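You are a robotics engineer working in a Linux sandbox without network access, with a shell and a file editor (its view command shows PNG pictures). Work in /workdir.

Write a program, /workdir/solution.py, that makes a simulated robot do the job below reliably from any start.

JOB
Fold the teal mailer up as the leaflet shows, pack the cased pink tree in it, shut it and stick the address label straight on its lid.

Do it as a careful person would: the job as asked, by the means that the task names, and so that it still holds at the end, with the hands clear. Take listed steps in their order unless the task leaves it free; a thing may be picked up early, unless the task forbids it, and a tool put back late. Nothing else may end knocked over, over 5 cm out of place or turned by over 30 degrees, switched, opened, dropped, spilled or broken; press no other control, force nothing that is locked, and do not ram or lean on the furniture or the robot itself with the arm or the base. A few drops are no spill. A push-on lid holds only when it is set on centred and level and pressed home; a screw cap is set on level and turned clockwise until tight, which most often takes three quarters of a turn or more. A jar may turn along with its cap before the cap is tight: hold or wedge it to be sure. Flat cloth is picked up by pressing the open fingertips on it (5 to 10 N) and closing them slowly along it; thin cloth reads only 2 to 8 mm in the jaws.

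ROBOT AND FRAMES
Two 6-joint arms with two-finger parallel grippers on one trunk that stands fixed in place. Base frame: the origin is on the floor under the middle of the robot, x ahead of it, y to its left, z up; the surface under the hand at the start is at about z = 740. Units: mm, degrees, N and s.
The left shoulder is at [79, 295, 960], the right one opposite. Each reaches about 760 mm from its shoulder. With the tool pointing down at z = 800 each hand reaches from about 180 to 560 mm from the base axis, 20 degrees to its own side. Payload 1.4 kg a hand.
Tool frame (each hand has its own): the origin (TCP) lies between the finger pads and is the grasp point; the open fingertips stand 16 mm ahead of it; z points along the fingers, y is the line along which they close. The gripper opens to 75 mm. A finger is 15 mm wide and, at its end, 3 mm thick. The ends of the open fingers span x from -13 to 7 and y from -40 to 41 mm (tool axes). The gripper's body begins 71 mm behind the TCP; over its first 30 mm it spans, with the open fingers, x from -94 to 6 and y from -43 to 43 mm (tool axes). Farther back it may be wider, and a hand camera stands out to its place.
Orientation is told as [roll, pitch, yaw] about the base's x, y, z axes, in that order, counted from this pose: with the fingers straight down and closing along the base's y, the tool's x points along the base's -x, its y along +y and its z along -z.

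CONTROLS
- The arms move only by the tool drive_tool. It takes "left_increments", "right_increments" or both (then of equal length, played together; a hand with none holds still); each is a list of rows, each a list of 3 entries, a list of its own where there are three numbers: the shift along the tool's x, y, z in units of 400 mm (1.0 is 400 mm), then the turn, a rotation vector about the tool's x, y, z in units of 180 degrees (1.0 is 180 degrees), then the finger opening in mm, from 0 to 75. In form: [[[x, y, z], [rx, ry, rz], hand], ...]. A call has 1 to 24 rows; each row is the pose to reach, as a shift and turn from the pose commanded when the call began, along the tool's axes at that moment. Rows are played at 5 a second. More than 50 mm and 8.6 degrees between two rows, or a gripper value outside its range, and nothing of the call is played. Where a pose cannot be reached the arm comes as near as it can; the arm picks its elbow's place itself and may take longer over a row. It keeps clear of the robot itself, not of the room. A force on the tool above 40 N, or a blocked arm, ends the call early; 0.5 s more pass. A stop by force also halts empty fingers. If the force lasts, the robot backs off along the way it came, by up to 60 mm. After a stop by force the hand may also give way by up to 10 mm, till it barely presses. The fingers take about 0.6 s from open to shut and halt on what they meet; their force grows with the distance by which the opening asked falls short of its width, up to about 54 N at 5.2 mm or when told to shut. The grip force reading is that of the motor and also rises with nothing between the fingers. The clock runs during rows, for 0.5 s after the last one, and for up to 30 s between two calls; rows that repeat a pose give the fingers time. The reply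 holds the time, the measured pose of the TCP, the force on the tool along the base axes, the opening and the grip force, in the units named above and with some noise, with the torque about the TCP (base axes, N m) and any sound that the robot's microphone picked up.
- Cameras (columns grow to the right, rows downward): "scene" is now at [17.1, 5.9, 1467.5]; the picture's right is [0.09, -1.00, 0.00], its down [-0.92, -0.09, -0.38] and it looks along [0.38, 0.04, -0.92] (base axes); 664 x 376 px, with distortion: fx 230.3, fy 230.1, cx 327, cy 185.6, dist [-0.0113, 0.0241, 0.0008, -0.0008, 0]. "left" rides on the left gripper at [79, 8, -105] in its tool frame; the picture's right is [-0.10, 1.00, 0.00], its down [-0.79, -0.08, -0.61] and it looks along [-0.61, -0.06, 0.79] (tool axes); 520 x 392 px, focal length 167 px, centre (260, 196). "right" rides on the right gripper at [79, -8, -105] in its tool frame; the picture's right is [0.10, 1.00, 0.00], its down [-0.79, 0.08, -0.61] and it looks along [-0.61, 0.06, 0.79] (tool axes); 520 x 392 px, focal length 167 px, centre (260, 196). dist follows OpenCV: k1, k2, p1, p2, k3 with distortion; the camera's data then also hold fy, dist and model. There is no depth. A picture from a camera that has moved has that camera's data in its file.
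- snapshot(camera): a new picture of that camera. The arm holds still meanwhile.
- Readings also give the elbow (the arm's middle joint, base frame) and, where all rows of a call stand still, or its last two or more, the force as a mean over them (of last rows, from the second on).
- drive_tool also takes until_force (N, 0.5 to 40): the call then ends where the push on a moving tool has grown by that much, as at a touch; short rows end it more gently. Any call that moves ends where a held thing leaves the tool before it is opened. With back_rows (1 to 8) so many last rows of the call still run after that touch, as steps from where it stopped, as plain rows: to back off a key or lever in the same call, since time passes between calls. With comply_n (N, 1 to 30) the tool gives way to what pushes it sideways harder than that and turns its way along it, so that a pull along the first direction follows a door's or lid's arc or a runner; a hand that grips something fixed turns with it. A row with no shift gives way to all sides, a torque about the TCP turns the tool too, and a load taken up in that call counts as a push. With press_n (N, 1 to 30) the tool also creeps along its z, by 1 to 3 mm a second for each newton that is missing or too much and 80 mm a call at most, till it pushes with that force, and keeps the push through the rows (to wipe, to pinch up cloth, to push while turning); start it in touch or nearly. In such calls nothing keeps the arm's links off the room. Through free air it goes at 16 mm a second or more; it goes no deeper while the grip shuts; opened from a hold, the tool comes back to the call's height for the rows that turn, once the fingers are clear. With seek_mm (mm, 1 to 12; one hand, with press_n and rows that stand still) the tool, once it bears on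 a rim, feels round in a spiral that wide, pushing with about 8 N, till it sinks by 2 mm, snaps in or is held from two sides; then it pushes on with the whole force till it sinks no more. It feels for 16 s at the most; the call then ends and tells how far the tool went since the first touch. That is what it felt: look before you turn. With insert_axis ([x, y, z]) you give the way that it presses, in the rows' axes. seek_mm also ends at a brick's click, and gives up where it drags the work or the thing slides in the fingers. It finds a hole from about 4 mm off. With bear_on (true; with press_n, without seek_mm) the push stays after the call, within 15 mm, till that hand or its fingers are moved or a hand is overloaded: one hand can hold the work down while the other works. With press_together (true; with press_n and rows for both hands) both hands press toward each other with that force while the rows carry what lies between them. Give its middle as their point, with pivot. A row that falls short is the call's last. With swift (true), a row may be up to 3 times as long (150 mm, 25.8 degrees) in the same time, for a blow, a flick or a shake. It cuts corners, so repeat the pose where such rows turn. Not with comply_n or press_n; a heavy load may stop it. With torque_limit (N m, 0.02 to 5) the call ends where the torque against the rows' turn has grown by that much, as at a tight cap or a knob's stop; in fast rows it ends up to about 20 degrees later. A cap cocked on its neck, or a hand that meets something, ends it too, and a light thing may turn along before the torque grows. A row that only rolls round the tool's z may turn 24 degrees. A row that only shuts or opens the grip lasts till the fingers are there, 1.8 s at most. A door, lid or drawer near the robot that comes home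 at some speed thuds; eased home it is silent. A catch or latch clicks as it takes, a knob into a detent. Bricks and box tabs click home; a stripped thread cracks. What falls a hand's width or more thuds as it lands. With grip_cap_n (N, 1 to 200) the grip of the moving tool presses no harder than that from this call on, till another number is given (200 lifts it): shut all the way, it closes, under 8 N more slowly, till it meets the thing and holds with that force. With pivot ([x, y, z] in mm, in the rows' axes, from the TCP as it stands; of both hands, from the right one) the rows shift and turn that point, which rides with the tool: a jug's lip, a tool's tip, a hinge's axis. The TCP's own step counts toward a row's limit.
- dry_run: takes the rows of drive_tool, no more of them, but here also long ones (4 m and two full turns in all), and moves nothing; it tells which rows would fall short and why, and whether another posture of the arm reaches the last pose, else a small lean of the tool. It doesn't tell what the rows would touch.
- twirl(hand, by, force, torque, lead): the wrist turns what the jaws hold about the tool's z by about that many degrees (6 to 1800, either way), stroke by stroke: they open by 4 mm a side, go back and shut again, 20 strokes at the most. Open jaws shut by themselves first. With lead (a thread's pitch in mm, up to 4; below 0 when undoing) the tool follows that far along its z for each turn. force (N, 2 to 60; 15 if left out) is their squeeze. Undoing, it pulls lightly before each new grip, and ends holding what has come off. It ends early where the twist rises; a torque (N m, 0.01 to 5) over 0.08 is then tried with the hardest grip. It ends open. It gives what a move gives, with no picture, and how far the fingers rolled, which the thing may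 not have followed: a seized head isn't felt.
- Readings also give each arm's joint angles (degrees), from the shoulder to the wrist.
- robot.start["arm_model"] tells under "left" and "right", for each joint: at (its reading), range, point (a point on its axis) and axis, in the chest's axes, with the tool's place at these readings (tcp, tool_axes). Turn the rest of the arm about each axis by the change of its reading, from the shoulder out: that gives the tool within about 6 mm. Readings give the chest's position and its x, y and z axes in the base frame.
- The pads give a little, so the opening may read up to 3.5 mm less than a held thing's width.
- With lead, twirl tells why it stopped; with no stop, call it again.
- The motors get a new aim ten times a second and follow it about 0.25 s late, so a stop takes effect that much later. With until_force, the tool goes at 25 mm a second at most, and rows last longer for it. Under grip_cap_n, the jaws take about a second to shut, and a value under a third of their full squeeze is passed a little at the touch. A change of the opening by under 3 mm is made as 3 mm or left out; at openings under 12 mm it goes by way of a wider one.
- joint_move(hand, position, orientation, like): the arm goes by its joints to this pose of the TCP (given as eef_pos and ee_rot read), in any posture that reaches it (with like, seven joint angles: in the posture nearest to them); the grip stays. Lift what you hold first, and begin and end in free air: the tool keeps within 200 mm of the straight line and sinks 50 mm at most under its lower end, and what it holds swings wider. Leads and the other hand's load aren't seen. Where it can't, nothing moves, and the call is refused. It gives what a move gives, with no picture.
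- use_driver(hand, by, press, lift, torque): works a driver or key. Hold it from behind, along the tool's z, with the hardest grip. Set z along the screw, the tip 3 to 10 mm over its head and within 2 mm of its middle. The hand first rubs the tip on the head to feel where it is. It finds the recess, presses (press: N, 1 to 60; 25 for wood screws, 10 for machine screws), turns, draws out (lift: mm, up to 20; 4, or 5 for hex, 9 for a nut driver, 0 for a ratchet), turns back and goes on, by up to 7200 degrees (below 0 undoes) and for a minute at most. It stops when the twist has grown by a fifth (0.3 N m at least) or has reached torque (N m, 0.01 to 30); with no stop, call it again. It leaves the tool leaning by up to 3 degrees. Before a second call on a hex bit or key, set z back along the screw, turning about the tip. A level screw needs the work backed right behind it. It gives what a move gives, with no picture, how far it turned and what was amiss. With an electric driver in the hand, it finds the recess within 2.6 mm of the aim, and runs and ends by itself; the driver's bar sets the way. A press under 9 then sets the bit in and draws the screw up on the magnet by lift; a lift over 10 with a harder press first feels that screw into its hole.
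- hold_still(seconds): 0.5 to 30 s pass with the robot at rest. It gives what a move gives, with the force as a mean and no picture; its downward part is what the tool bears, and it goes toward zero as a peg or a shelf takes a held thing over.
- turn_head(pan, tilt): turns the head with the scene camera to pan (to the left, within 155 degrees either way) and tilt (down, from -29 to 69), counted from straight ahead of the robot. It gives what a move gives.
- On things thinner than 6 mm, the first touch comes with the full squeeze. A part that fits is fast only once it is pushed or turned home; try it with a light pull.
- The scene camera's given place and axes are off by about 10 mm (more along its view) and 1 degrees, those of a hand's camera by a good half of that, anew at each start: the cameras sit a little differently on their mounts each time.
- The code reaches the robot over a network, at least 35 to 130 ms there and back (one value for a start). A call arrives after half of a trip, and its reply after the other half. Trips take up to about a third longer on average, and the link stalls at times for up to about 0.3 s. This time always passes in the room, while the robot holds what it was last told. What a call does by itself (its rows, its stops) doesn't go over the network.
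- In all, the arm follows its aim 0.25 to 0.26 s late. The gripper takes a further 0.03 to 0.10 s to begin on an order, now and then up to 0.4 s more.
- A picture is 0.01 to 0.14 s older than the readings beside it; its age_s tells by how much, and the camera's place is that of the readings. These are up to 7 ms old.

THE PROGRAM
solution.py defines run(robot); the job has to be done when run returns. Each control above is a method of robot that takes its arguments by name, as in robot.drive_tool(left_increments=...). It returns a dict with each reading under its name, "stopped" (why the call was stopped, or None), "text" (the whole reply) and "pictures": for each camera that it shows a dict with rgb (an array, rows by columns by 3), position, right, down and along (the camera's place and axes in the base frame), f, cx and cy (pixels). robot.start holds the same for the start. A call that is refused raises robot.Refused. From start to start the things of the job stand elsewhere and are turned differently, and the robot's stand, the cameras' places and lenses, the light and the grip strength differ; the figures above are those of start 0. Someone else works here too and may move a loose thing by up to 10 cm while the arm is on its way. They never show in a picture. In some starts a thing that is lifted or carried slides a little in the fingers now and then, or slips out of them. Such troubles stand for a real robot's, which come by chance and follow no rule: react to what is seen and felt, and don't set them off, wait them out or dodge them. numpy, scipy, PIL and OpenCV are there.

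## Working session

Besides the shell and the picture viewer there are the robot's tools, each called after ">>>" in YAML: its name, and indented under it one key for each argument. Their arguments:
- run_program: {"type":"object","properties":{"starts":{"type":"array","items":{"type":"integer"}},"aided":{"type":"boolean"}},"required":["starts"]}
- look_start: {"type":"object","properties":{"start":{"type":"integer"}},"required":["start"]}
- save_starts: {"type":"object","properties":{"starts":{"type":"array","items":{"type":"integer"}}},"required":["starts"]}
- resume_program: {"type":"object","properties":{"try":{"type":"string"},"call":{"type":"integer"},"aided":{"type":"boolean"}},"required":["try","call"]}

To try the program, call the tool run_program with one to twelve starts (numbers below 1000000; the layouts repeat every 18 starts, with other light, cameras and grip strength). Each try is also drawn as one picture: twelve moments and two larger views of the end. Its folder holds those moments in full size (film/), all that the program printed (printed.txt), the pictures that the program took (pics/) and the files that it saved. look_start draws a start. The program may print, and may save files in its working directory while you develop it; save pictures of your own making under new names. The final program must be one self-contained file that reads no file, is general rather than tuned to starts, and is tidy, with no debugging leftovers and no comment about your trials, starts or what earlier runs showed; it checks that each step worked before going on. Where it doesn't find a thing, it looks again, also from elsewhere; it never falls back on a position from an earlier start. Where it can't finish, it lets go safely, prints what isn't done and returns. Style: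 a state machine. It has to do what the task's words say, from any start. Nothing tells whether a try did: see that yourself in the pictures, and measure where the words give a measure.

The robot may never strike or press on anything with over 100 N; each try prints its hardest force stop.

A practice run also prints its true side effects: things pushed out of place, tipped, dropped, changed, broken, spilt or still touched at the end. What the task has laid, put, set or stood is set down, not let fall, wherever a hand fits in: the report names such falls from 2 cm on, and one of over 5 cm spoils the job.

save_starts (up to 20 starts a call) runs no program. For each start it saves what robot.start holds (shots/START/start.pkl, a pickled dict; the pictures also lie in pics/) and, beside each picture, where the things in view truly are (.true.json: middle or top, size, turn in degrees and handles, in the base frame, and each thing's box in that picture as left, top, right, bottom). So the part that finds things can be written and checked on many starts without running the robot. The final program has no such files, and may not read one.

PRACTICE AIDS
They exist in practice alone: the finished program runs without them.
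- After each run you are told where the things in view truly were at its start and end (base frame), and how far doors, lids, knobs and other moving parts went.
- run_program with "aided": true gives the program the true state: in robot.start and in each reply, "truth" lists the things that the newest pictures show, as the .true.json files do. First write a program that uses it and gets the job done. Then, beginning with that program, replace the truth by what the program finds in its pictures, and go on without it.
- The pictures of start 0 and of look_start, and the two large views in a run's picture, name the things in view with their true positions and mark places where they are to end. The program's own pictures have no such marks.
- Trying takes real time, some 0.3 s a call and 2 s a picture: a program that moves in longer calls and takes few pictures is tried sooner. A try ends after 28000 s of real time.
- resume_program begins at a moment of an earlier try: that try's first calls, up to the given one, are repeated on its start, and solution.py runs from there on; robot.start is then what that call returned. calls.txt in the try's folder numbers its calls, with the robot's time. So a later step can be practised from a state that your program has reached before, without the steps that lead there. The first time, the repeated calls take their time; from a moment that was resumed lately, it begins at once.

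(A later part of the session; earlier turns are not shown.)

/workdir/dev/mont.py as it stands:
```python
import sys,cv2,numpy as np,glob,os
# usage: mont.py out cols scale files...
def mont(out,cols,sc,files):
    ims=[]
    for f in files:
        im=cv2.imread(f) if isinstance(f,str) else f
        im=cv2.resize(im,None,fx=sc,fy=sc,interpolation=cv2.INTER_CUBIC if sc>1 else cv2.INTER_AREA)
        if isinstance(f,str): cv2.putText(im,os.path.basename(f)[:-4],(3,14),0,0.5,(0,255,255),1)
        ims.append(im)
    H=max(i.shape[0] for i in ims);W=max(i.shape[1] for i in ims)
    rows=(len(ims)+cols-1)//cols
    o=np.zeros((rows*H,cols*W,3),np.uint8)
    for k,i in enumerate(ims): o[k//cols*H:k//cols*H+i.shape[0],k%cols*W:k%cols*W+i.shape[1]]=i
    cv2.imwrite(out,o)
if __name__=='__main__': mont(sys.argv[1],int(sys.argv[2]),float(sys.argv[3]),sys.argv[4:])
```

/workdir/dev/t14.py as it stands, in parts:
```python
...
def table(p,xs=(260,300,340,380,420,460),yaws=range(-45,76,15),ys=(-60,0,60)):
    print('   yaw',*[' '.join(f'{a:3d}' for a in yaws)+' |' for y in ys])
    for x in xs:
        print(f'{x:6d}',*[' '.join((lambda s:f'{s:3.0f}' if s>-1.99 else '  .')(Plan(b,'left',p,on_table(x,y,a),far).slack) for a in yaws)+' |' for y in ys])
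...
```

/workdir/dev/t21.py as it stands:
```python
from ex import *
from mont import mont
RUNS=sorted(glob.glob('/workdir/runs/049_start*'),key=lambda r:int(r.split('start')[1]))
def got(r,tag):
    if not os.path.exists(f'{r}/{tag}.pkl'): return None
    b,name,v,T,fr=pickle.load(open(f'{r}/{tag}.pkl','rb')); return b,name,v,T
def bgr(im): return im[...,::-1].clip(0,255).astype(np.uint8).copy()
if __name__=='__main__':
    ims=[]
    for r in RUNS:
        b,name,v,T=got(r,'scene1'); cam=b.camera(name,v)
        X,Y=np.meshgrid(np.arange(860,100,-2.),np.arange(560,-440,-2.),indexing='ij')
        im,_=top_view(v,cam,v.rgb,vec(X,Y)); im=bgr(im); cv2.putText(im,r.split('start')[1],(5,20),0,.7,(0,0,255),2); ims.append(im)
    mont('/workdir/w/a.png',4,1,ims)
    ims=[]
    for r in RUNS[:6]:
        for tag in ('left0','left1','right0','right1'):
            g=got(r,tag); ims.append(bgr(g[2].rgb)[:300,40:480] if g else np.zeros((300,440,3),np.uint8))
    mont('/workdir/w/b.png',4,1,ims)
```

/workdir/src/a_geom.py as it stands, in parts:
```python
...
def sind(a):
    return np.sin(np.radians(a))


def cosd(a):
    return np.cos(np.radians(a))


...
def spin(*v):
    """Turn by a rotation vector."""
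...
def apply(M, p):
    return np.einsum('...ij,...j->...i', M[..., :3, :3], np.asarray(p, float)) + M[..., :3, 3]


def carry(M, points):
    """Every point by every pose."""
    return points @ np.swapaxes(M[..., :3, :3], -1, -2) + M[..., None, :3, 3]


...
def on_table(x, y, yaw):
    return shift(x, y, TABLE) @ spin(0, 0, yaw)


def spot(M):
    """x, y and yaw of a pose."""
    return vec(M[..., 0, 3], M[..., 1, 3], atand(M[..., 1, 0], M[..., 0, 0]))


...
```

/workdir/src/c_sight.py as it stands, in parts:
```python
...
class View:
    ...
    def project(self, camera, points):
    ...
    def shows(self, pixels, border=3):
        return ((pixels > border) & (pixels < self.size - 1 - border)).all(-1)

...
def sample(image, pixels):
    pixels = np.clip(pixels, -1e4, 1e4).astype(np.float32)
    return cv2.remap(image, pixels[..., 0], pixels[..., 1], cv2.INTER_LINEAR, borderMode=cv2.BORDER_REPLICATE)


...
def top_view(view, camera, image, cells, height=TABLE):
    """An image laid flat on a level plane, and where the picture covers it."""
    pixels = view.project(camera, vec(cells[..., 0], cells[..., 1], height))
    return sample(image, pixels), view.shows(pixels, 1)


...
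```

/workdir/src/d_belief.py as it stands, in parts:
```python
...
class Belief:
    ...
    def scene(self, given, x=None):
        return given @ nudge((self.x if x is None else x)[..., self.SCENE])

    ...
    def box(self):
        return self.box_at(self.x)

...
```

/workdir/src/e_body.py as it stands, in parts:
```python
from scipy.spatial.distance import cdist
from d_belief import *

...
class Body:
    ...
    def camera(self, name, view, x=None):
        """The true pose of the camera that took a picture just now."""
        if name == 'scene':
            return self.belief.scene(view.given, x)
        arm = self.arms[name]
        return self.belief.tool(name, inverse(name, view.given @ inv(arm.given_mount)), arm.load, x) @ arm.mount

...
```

View /workdir/w/a.png

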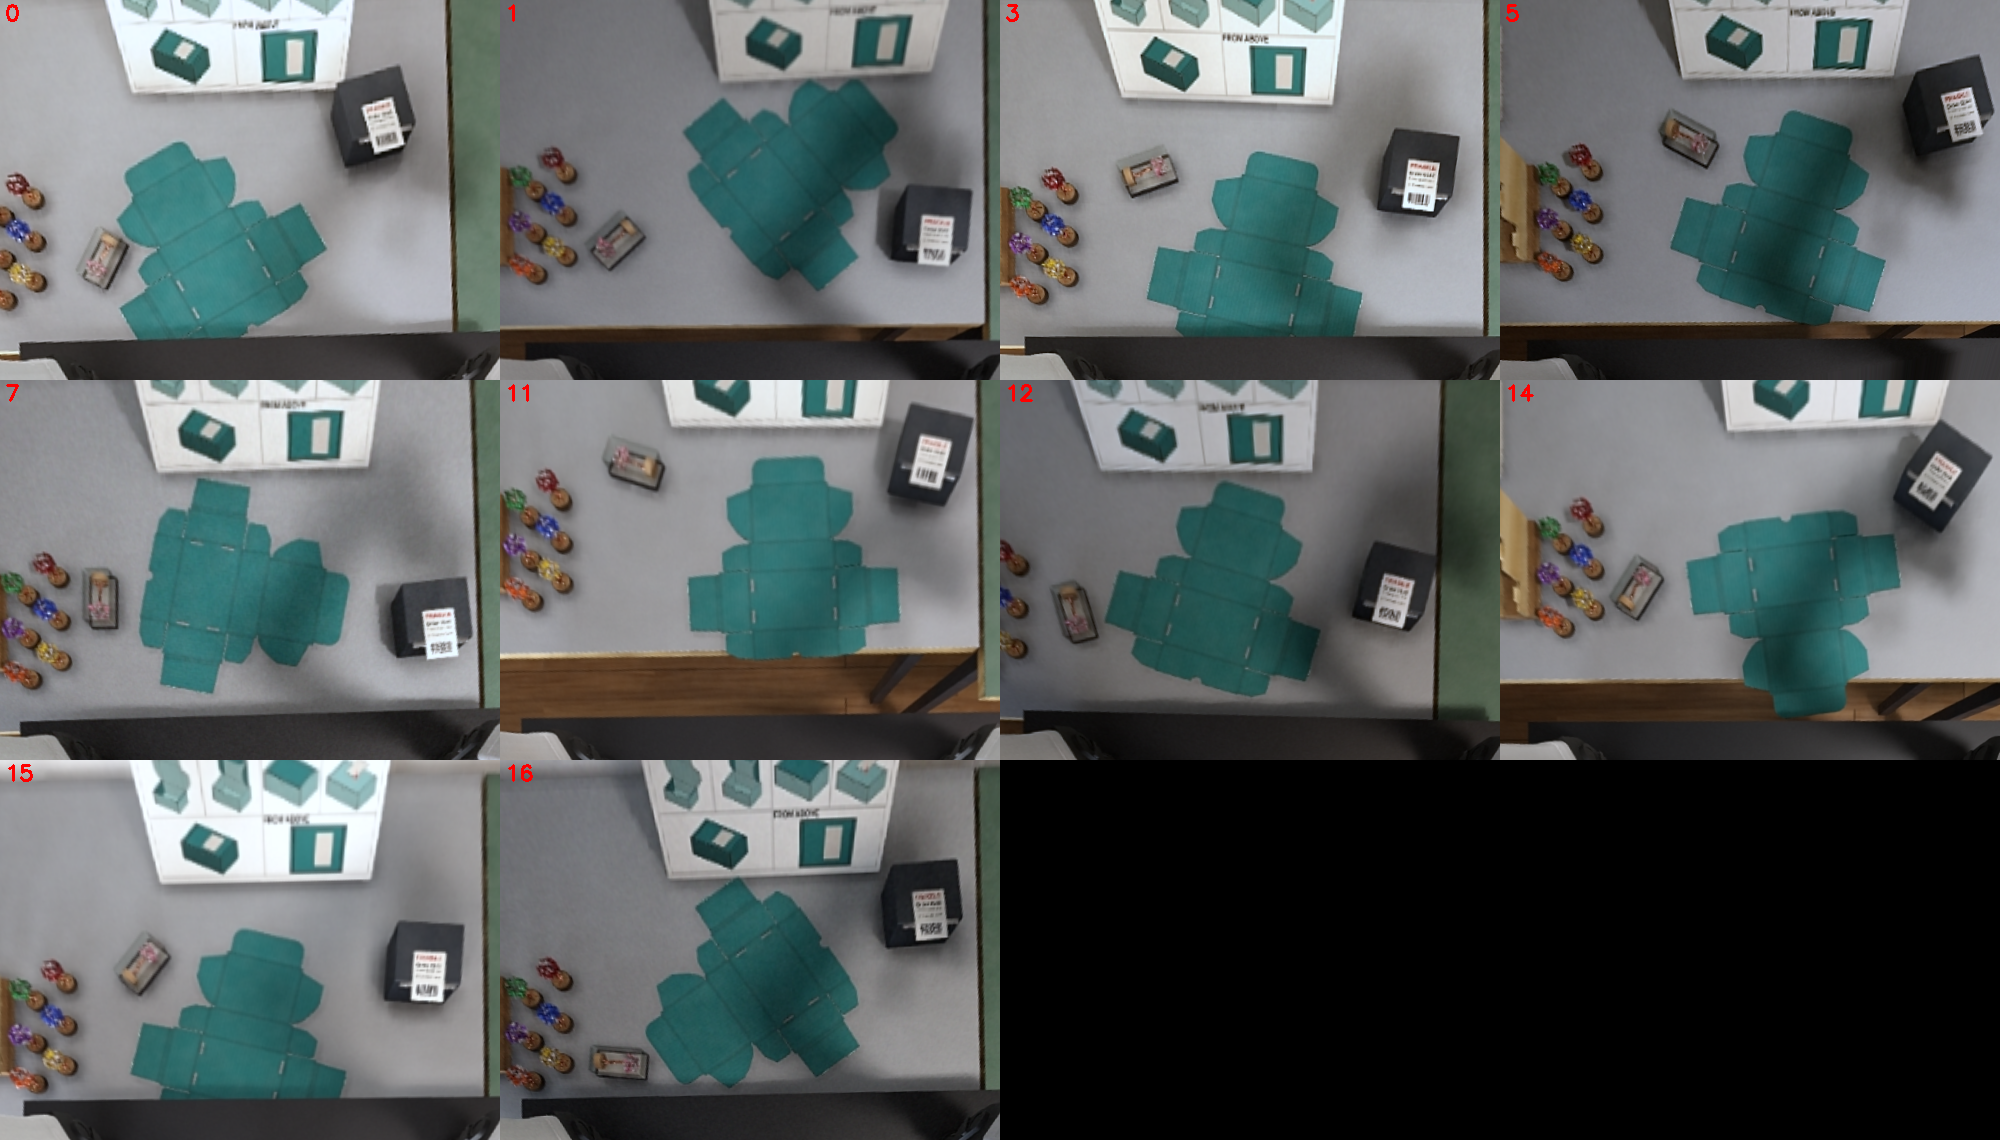

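View /workdir/w/b.png

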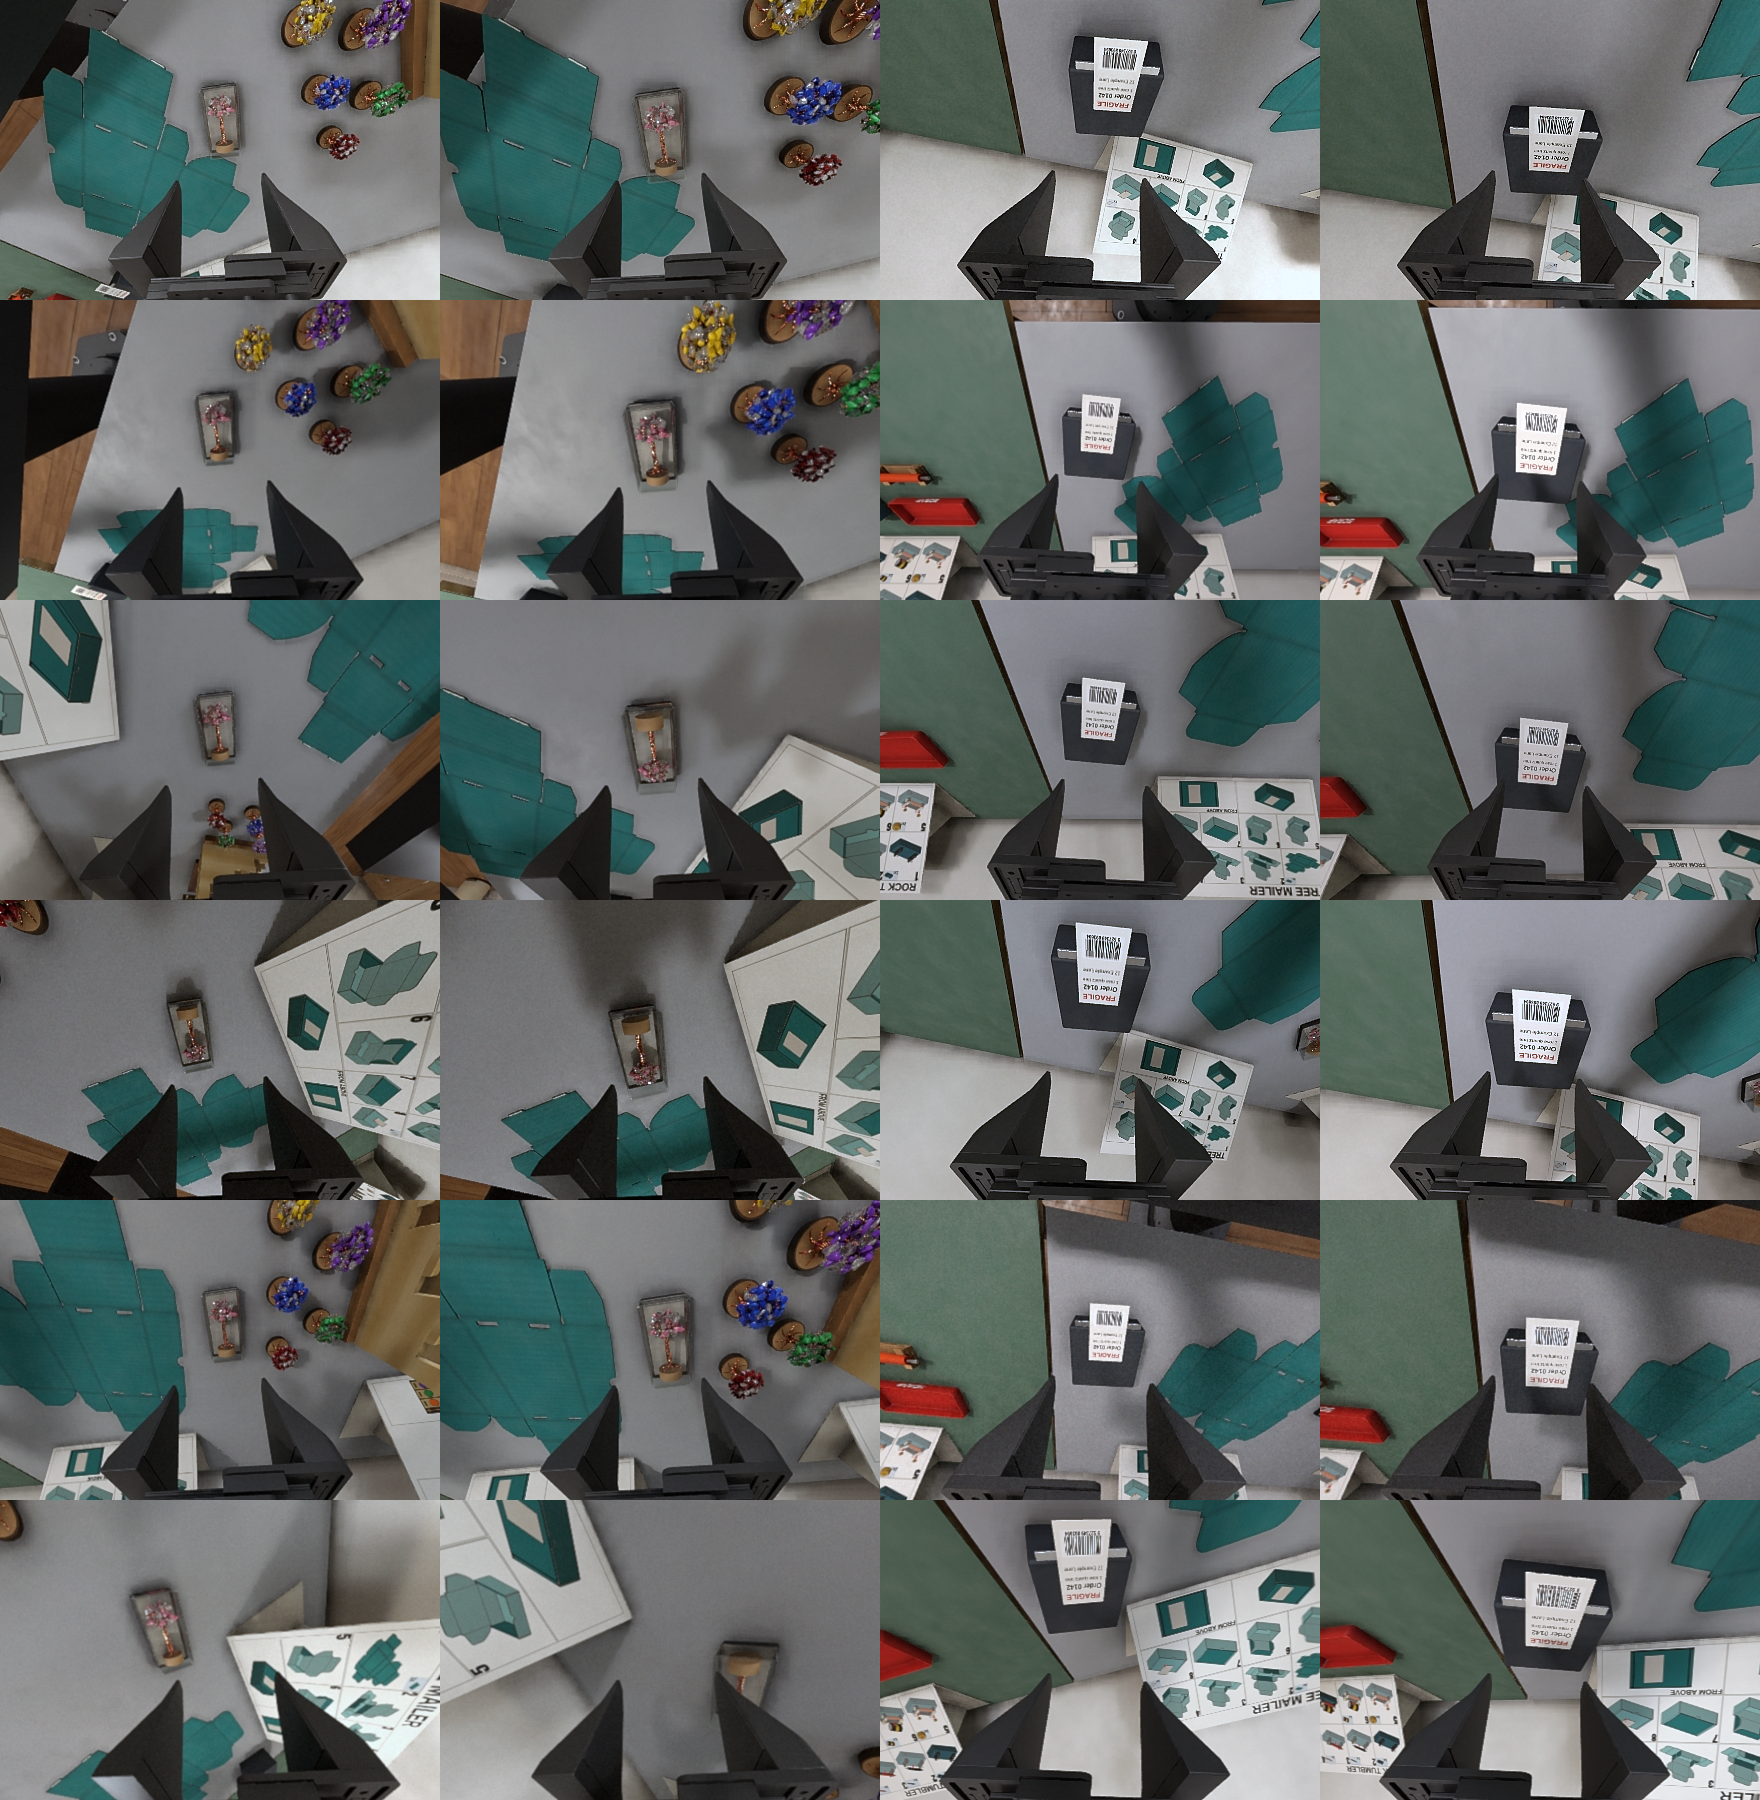

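```bash
cd /workdir/dev; cat > t22.py <<'E'
from t21 import *
def pose(t): return on_table(*t['centre'][:2],t['yaw'])
ims=[];im2=[]
for r in RUNS[:5]+RUNS[7:]:
    for tag,n,z,R,out in (('scene1','cased pink tree',0,(-75,75,-50,50),ims),('left1','cased pink tree',0,(-75,75,-50,50),ims),('scene1','address label',75,(-110,115,-75,75),im2),('right1','address label',75,(-110,115,-75,75),im2)):
        b,name,v,T=got(r,tag); cam=b.camera(name,v); M=pose(T[n])@spin(0,0,90*(z>0)); k=(R[1]-R[0])/330
        X,Y=np.meshgrid(np.arange(330)*k+R[0],np.arange(220)*k+R[2]); P=apply(M,vec(X,-Y,0))
        im=bgr(top_view(v,cam,v.rgb,P,TABLE+z)[0]*(1.3 if z==0 else 1.5))
        a,c=(50,26) if z==0 else (43,28)
        for sx in (-1,1):
            for sy in (-1,1): cv2.circle(im,(int((sx*a-R[0])/k),int((sy*c-R[2])/k)),2,(0,255,0),-1)
        out.append(im)
mont('/workdir/w/a.png',4,1,ims+im2[:8])
E
python3 t22.py
```

```text
(no output)
```

View /workdir/w/a.png

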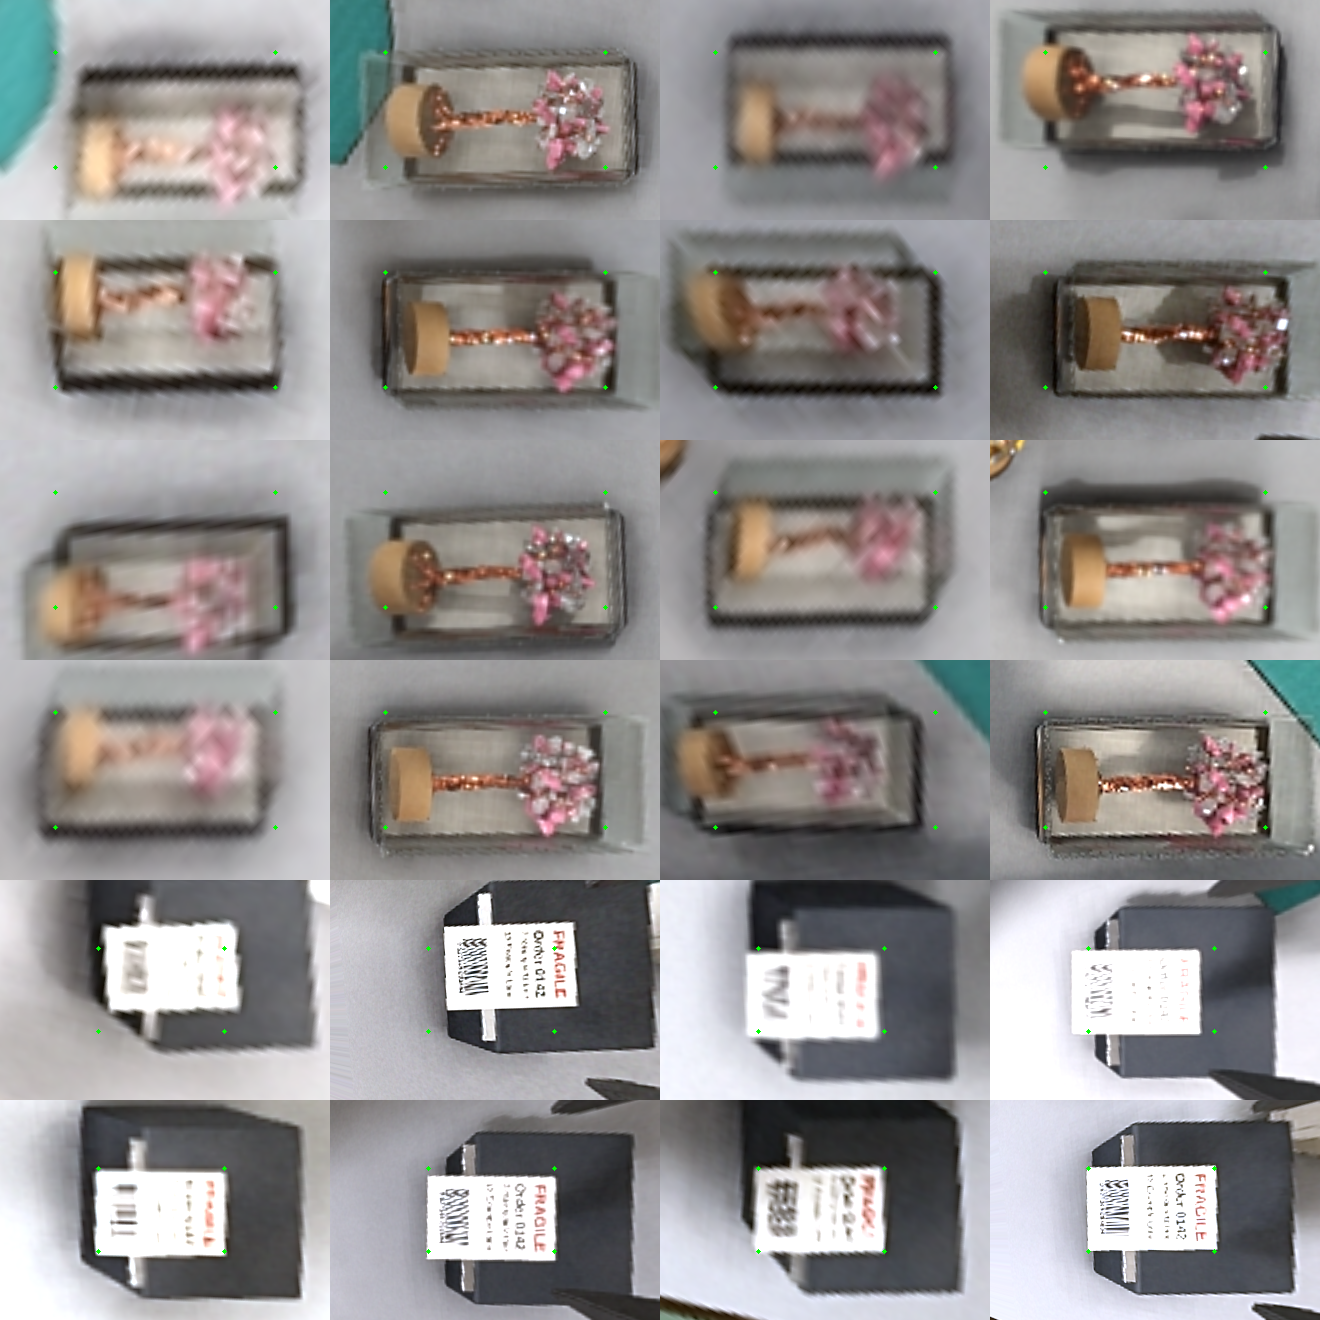

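```bash
cd /workdir; cat > src/dd_room.py <<'E'
from functools import cached_property
from scipy import ndimage
from d_belief import *

# ---------------------------------------------------------------------------
# The other things on the table
# ---------------------------------------------------------------------------

CASE = np.array([100.0, 52.0, 41.0])
LABEL, LABEL_HEIGHT = np.array([86.0, 56.0]), 75.0


def grid(*axes):
    return vec(*[g.ravel() for g in np.meshgrid(*axes, indexing='ij')])


def outline(half_x, half_y, z, count=8):
    t = np.linspace(-0.9, 0.9, count)
    return np.vstack([grid(t * half_x, (-half_y, half_y), [z]), grid((-half_x, half_x), t * half_y, [z])])


class Tints:
    """Maps of how much each pixel of a picture has of a quality."""

    def __init__(self, view):
        self.view = view
        self.red, self.green, self.blue = np.moveaxis(view.rgb / np.maximum(view.light, 25)[..., None], 2, 0)

    @cached_property
    def pink(self):
        return np.clip(np.minimum(4 * (self.red - self.green), 8 * (self.blue - self.green) + 0.8), 0, 1)

    @cached_property
    def brown(self):
        return np.clip(np.minimum(3 * (self.red - self.blue) - 0.3, 8 * (self.green - self.blue)), 0, 1)

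    @cached_property
    def teal(self):
        return np.clip(4 * (np.minimum(self.green, self.blue) - self.red) - 0.4, 0, 1)

    @cached_property
    def gaudy(self):
        """Coloured, but neither teal nor green."""
        return np.clip(5 * (np.maximum(self.red, self.blue - 0.2) - np.minimum(self.green, self.blue)) - 0.8, 0, 1)

    @cached_property
    def bright(self):
        """The logarithm of the brightness; teal does not count as dark."""
        return np.log(self.view.light + 1.5 * np.maximum(self.view.teal - 8, 0) + 10)

    @cached_property
    def line(self):
        """Darker than both its sides."""
        around = cv2.morphologyEx(self.view.light, cv2.MORPH_CLOSE, np.ones((7, 7), np.uint8))
        return np.clip(2 * (1 - self.view.light / np.maximum(around, 20)), 0, 1)


class Pattern:
    """How a thing looks: parts of (tint, weight, points in its frame), and the score that makes it sure."""

    def __init__(self, enough, *parts):
        self.enough, self.parts = enough, parts

    def score(self, tints, camera, poses):
        total = 0
        for tint, weight, points in self.parts:
            pixels = tints.view.project(camera, carry(poses, points))
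            values = ndimage.map_coordinates(getattr(tints, tint), pixels.T[::-1], order=1, mode='nearest')
            total = total + weight * values.mean(0) - (~tints.view.shows(pixels, 0)).mean(-1) * 0.3
        return total

    def find(self, tints, camera, spots, step=(8, 8, 10)):
        """The best pose on the table near any of the spots (x, y, yaw), or None."""
        if not len(spots):
            return None
        scores = np.concatenate([self.score(tints, camera, on_table(*part.T))
                                 for part in np.array_split(spots, 1 + len(spots) // 5000)])
        best = spots[np.argsort(scores)[-12:]]
        around = grid(*3 * [(0, -1, 1)]) * step
        for scale in np.repeat((0.5, 0.25, 0.12, 0.05), 3):
            tries = best[:, None] + scale * around
            scores = self.score(tints, camera, on_table(*tries.reshape(-1, 3).T)).reshape(len(best), -1)
            best = tries[np.arange(len(best)), scores.argmax(1)]
        self.last = scores.max()
        return on_table(*best[scores.max(1).argmax()]) if scores.max() > self.enough else None


def label_edges(reach):
    return [('bright', 0.5, outline(*(LABEL / 2 - reach), LABEL_HEIGHT)),
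            ('bright', -0.5, outline(*(LABEL / 2 + reach), LABEL_HEIGHT))]


TREE = Pattern(1.0, ('pink', 0.8, grid((14, 24, 34), (-10, 0, 10), [24])),
               ('brown', 0.8, grid((-37, -31), (-10, 0, 10), [22])), ('line', 1.2, outline(48.5, 24.5, 3, 12)),
               ('gaudy', -1.5, outline(62, 40, 20)), ('gaudy', -0.7, grid((-15, -5), (-14, 14), [22])))
FEEDER = Pattern(0.9, *label_edges(4), ('bright', 0.5, grid((-30, 0, 30), (-15, 15), [LABEL_HEIGHT])),
                 ('bright', -0.25, grid((58, 88), (-45, 0, 45), [LABEL_HEIGHT])),
                 ('bright', -0.25, grid((0, 30), (-45, 45), [LABEL_HEIGHT])),
                 ('teal', -1, outline(55, 40, LABEL_HEIGHT)))
LEAFLET = Pattern(0.6, ('bright', 1, grid([5], np.linspace(-200, 200, 21), [3])),
                  ('bright', -1, grid([-6], np.linspace(-200, 200, 21), [0])),
                  ('teal', 0.4, grid((30, 40), (90, 105, 120), [45])),
                  ('teal', 0.4, grid((25, 45), (-65, -85, -140), [45])),
                  ('teal', -2, grid((-5, 5), np.linspace(-200, 200, 21), [3])),
                  ('teal', -1, grid((30, 40), (-190, -20, 20, 190), [45])))


def block(pose, low, high):
    """The planes that bound a box."""
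    return np.c_[np.vstack([np.eye(3), -np.eye(3)]), np.r_[-np.array(high), low]] @ inv(pose)


def find_tree(view, camera):
    tints, cells = Tints(view), grid(np.arange(150, 800, 7.0), np.arange(-450, 560, 7.0), [TABLE + 24])
    pixels = view.project(camera, cells)
    seen = view.shows(pixels) & (apply(inv(camera), cells)[:, 2] > 20)
    crowns = cells[seen & (sample(cv2.blur(tints.pink, (5, 5)), pixels[None])[0] > 0.3), None]
    yaws = np.arange(0, 360, 10)
    return TREE.find(tints, camera, vec(crowns[..., 0] - 24 * cosd(yaws), crowns[..., 1] - 24 * sind(yaws),
                                        yaws).reshape(-1, 3))


class Room:
    """What stands on the table, from a picture of the scene. Things that were not found are None."""

    CELL = 4.0

    def __init__(self, view, camera):
        tints = Tints(view)
        self.tree = find_tree(view, camera)
        self.feeder = FEEDER.find(tints, camera, grid(np.arange(220, 760, 10.0), np.arange(-520, 520, 10.0),
                                                      np.arange(-60, 61, 15)))
        self.leaflet = LEAFLET.find(tints, camera, grid(np.arange(520, 860, 6.0), np.arange(-240, 241, 20.0),
                                                        np.arange(-30, 31, 2)), (6, 20, 2))
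        xs, ys = np.arange(0, 900, self.CELL), np.arange(-800, 800, self.CELL)
        cells = grid(xs, ys, [TABLE]).reshape(len(xs), len(ys), 3)
        brown, teal, gaudy = (top_view(view, camera, image, cells)[0] for image in (tints.brown, tints.teal, tints.gaudy))
        middle = (abs(cells[..., 1]) < 300) & (teal < 0.3)
        floor = ((brown > 0.3) & middle).sum(1) > 0.6 * middle.sum(1)
        self.edge = max([185.0, *xs[floor & (xs < 450)]])
        clutter = (gaudy > 0.3) & (cells[..., 0] > self.edge + 8) & (cells[..., 0] < 760)
        if self.tree is not None:
            clutter &= (abs(apply(inv(self.tree), cells)[..., :2]) > CASE[:2] / 2 + 22).any(-1)
        low = ndimage.binary_opening(ndimage.binary_closing(clutter, np.ones((2, 2))), np.ones((5, 5)))
        tall = ndimage.binary_opening(clutter & (brown > 0.3), np.ones((16, 12)))
        self.clutter = [(self.CELL * ndimage.distance_transform_edt(~mask) - 4, TABLE + height)
                        for mask, height in ((low, 68), (tall, 220)) if mask.any()]

    def obstacles(self, points, tree=True):
        """Distance of points from the things on the table."""
        bodies = []
        if self.feeder is not None:
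            bodies += [block(self.feeder, (-22, -60, 0), (102, 60, 77)), block(self.feeder, (-45, -30, 68), (0, 30, 77))]
        if self.leaflet is not None:
            bodies.append(block(self.leaflet @ spin(0, 33, 0), (-3, -230, -99), (300, 230, 420)))
        if tree and self.tree is not None:
            bodies.append(block(self.tree, (-52, -28, 0), (52, 28, 42)))
        result = np.full(points.shape[:-1], 999.0)
        for planes in bodies:
            result = np.minimum(result, (points @ planes[:, :3].T + planes[:, 3]).max(-1))
        for field, top in self.clutter:
            i, j = np.moveaxis(np.clip(np.rint((points[..., :2] + (0, 800)) / self.CELL).astype(int), 0,
                                       np.array(field.shape) - 1), -1, 0)
            result = np.minimum(result, np.hypot(np.maximum(field[i, j], 0), np.maximum(points[..., 2] - top, 0)))
        return result

    def distance(self, points):
        return np.minimum(self.obstacles(points), points[..., 2] - TABLE)
E
sed -i 's/^from d_belief import \*/from dd_room import */' src/e_body.py
cat > dev/t22.py <<'E'
from t21 import *
def pose(t): return on_table(*t['centre'][:2],t['yaw'])
ims=[]
for r in RUNS:
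    b,name,v,T=got(r,sys.argv[1]); cam=b.camera(name,v); t=time.time(); R=Room(v,cam); t=time.time()-t
    m=T['teal mailer']; off=b.belief.box@inv(pose(m)@spin(0,0,90)) if sys.argv[1]=='scene1' else np.eye(4)
    e=lambda M,n,a=0: None if M is None else spot(inv(off@pose(T[n])@spin(0,0,a))@M)
    s=f"{r.split('start')[1]} {t:.1f}s tree {e(R.tree,'cased pink tree')} {TREE.last:.2f} feeder {e(R.feeder,'address label',90)} {FEEDER.last:.2f} leaf {None if R.leaflet is None else spot(R.leaflet)} {LEAFLET.last:.2f} edge {R.edge}"
    for tag in ('left0','left1'):
        b2,n2,v2,T2=got(r,tag); M=find_tree(v2,b2.camera(n2,v2)); s+=f' {None if M is None else spot(inv(R.tree)@M)} {TREE.last:.2f}'
    print(s)
    X,Y=np.meshgrid(np.arange(860,100,-2.),np.arange(560,-440,-2.),indexing='ij')
    im=bgr(top_view(v,cam,v.rgb,vec(X,Y))[0])
    for z,c in ((3,(0,0,255)),(100,(255,0,0))):
        d=R.obstacles(vec(X,Y,TABLE+z)); im[(d>.1)&(d<4.1)]=c
    im[abs(X-R.edge)<1.1]=(0,255,255); ims.append(im)
mont('/workdir/w/a.png',4,.85,ims)
E
cd dev; python3 t22.py scene1
```

```text
0 2.4s tree [ 0.9  0.  -2. ] 1.96 feeder [-1.   1.2  0.6] 1.24 leaf [678.3  93.6   1.5] 1.18 edge 185.0 [2.2 1.2 1.1] 1.77 [3.1 2.6 2.1] 1.93
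1 2.4s tree [ 1.1 -1.1  2.2] 2.32 feeder [ 1.4 -0.4 -1.4] 0.96 leaf [706.5 -85.    2. ] 1.04 edge 208.0 [ 0.1  2.5 -3.5] 2.01 [ 1.7  3.8 -3. ] 2.18
3 2.2s tree [ 2.3 -2.4  1.2] 2.12 feeder [-1.4 -0.7  1.6] 1.37 leaf [659.9 115.   -2.3] 1.12 edge 185.0 [-0.4  0.9 -1.7] 1.91 [-4.6  1.5 -2.9] 1.98
5 2.3s tree [ 1.1 -0.3 -0.9] 2.29 feeder [0.3 0.8 4.8] 1.23 leaf [705.2  -7.4   0.8] 1.17 edge 216.0 [ 1.5  0.1 -2. ] 2.02 [-1.6  0.  -0.8] 2.12
7 2.2s tree [-0.5 -0.8  1.6] 2.27 feeder [-1.2 -0.2  2.5] 0.98 leaf [681.2  43.6   1.5] 1.12 edge 185.0 [ 3.5  0.5 -1.9] 1.84 [ 3.1  2.  -1.4] 2.03
11 2.4s tree [ 0.2 -0.8  1.9] 2.14 feeder [-2.3  1.4  1.6] 1.04 leaf [767.6  16.   -0.1] 1.14 edge 316.0 [ 1.4 -2.9 -1.5] 1.84 None 0.71
12 2.3s tree [-1.8 -0.5  0.8] 2.46 feeder [-0.4  0.3  2. ] 1.27 leaf [678.6 156.4  -0.1] 1.17 edge 185.0 [ 5.6 -3.6 -1.9] 1.85 [ 5.6  1.2 -2.2] 1.93
14 2.4s tree [ 3.1 -0.2 -0.5] 2.26 feeder [-3.  -1.4  1.8] 0.96 leaf [ 763.6 -107.6    1.9] 1.06 edge 260.0 [1.8 1.8 1. ] 1.98 [ 0.1  0.5 -0.8] 1.96
15 2.3s tree [ 1.   0.1 -1.4] 2.14 feeder [-0.5  1.   1.7] 1.07 leaf [616.5  37.6   1.2] 1.26 edge 185.0 [ 0.3 -1.9  0.7] 2.05 [-2.9 -1.7 -0.1] 2.06
16 2.3s tree [ 0.2  3.3 -2.5] 2.38 feeder [-1.4  0.1  0.8] 1.34 leaf [631.7  21.    2.4] 1.30 edge 185.0 [ 2.  -2.8  2. ] 2.21 [-0.9 -3.8  1.7] 2.30
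```

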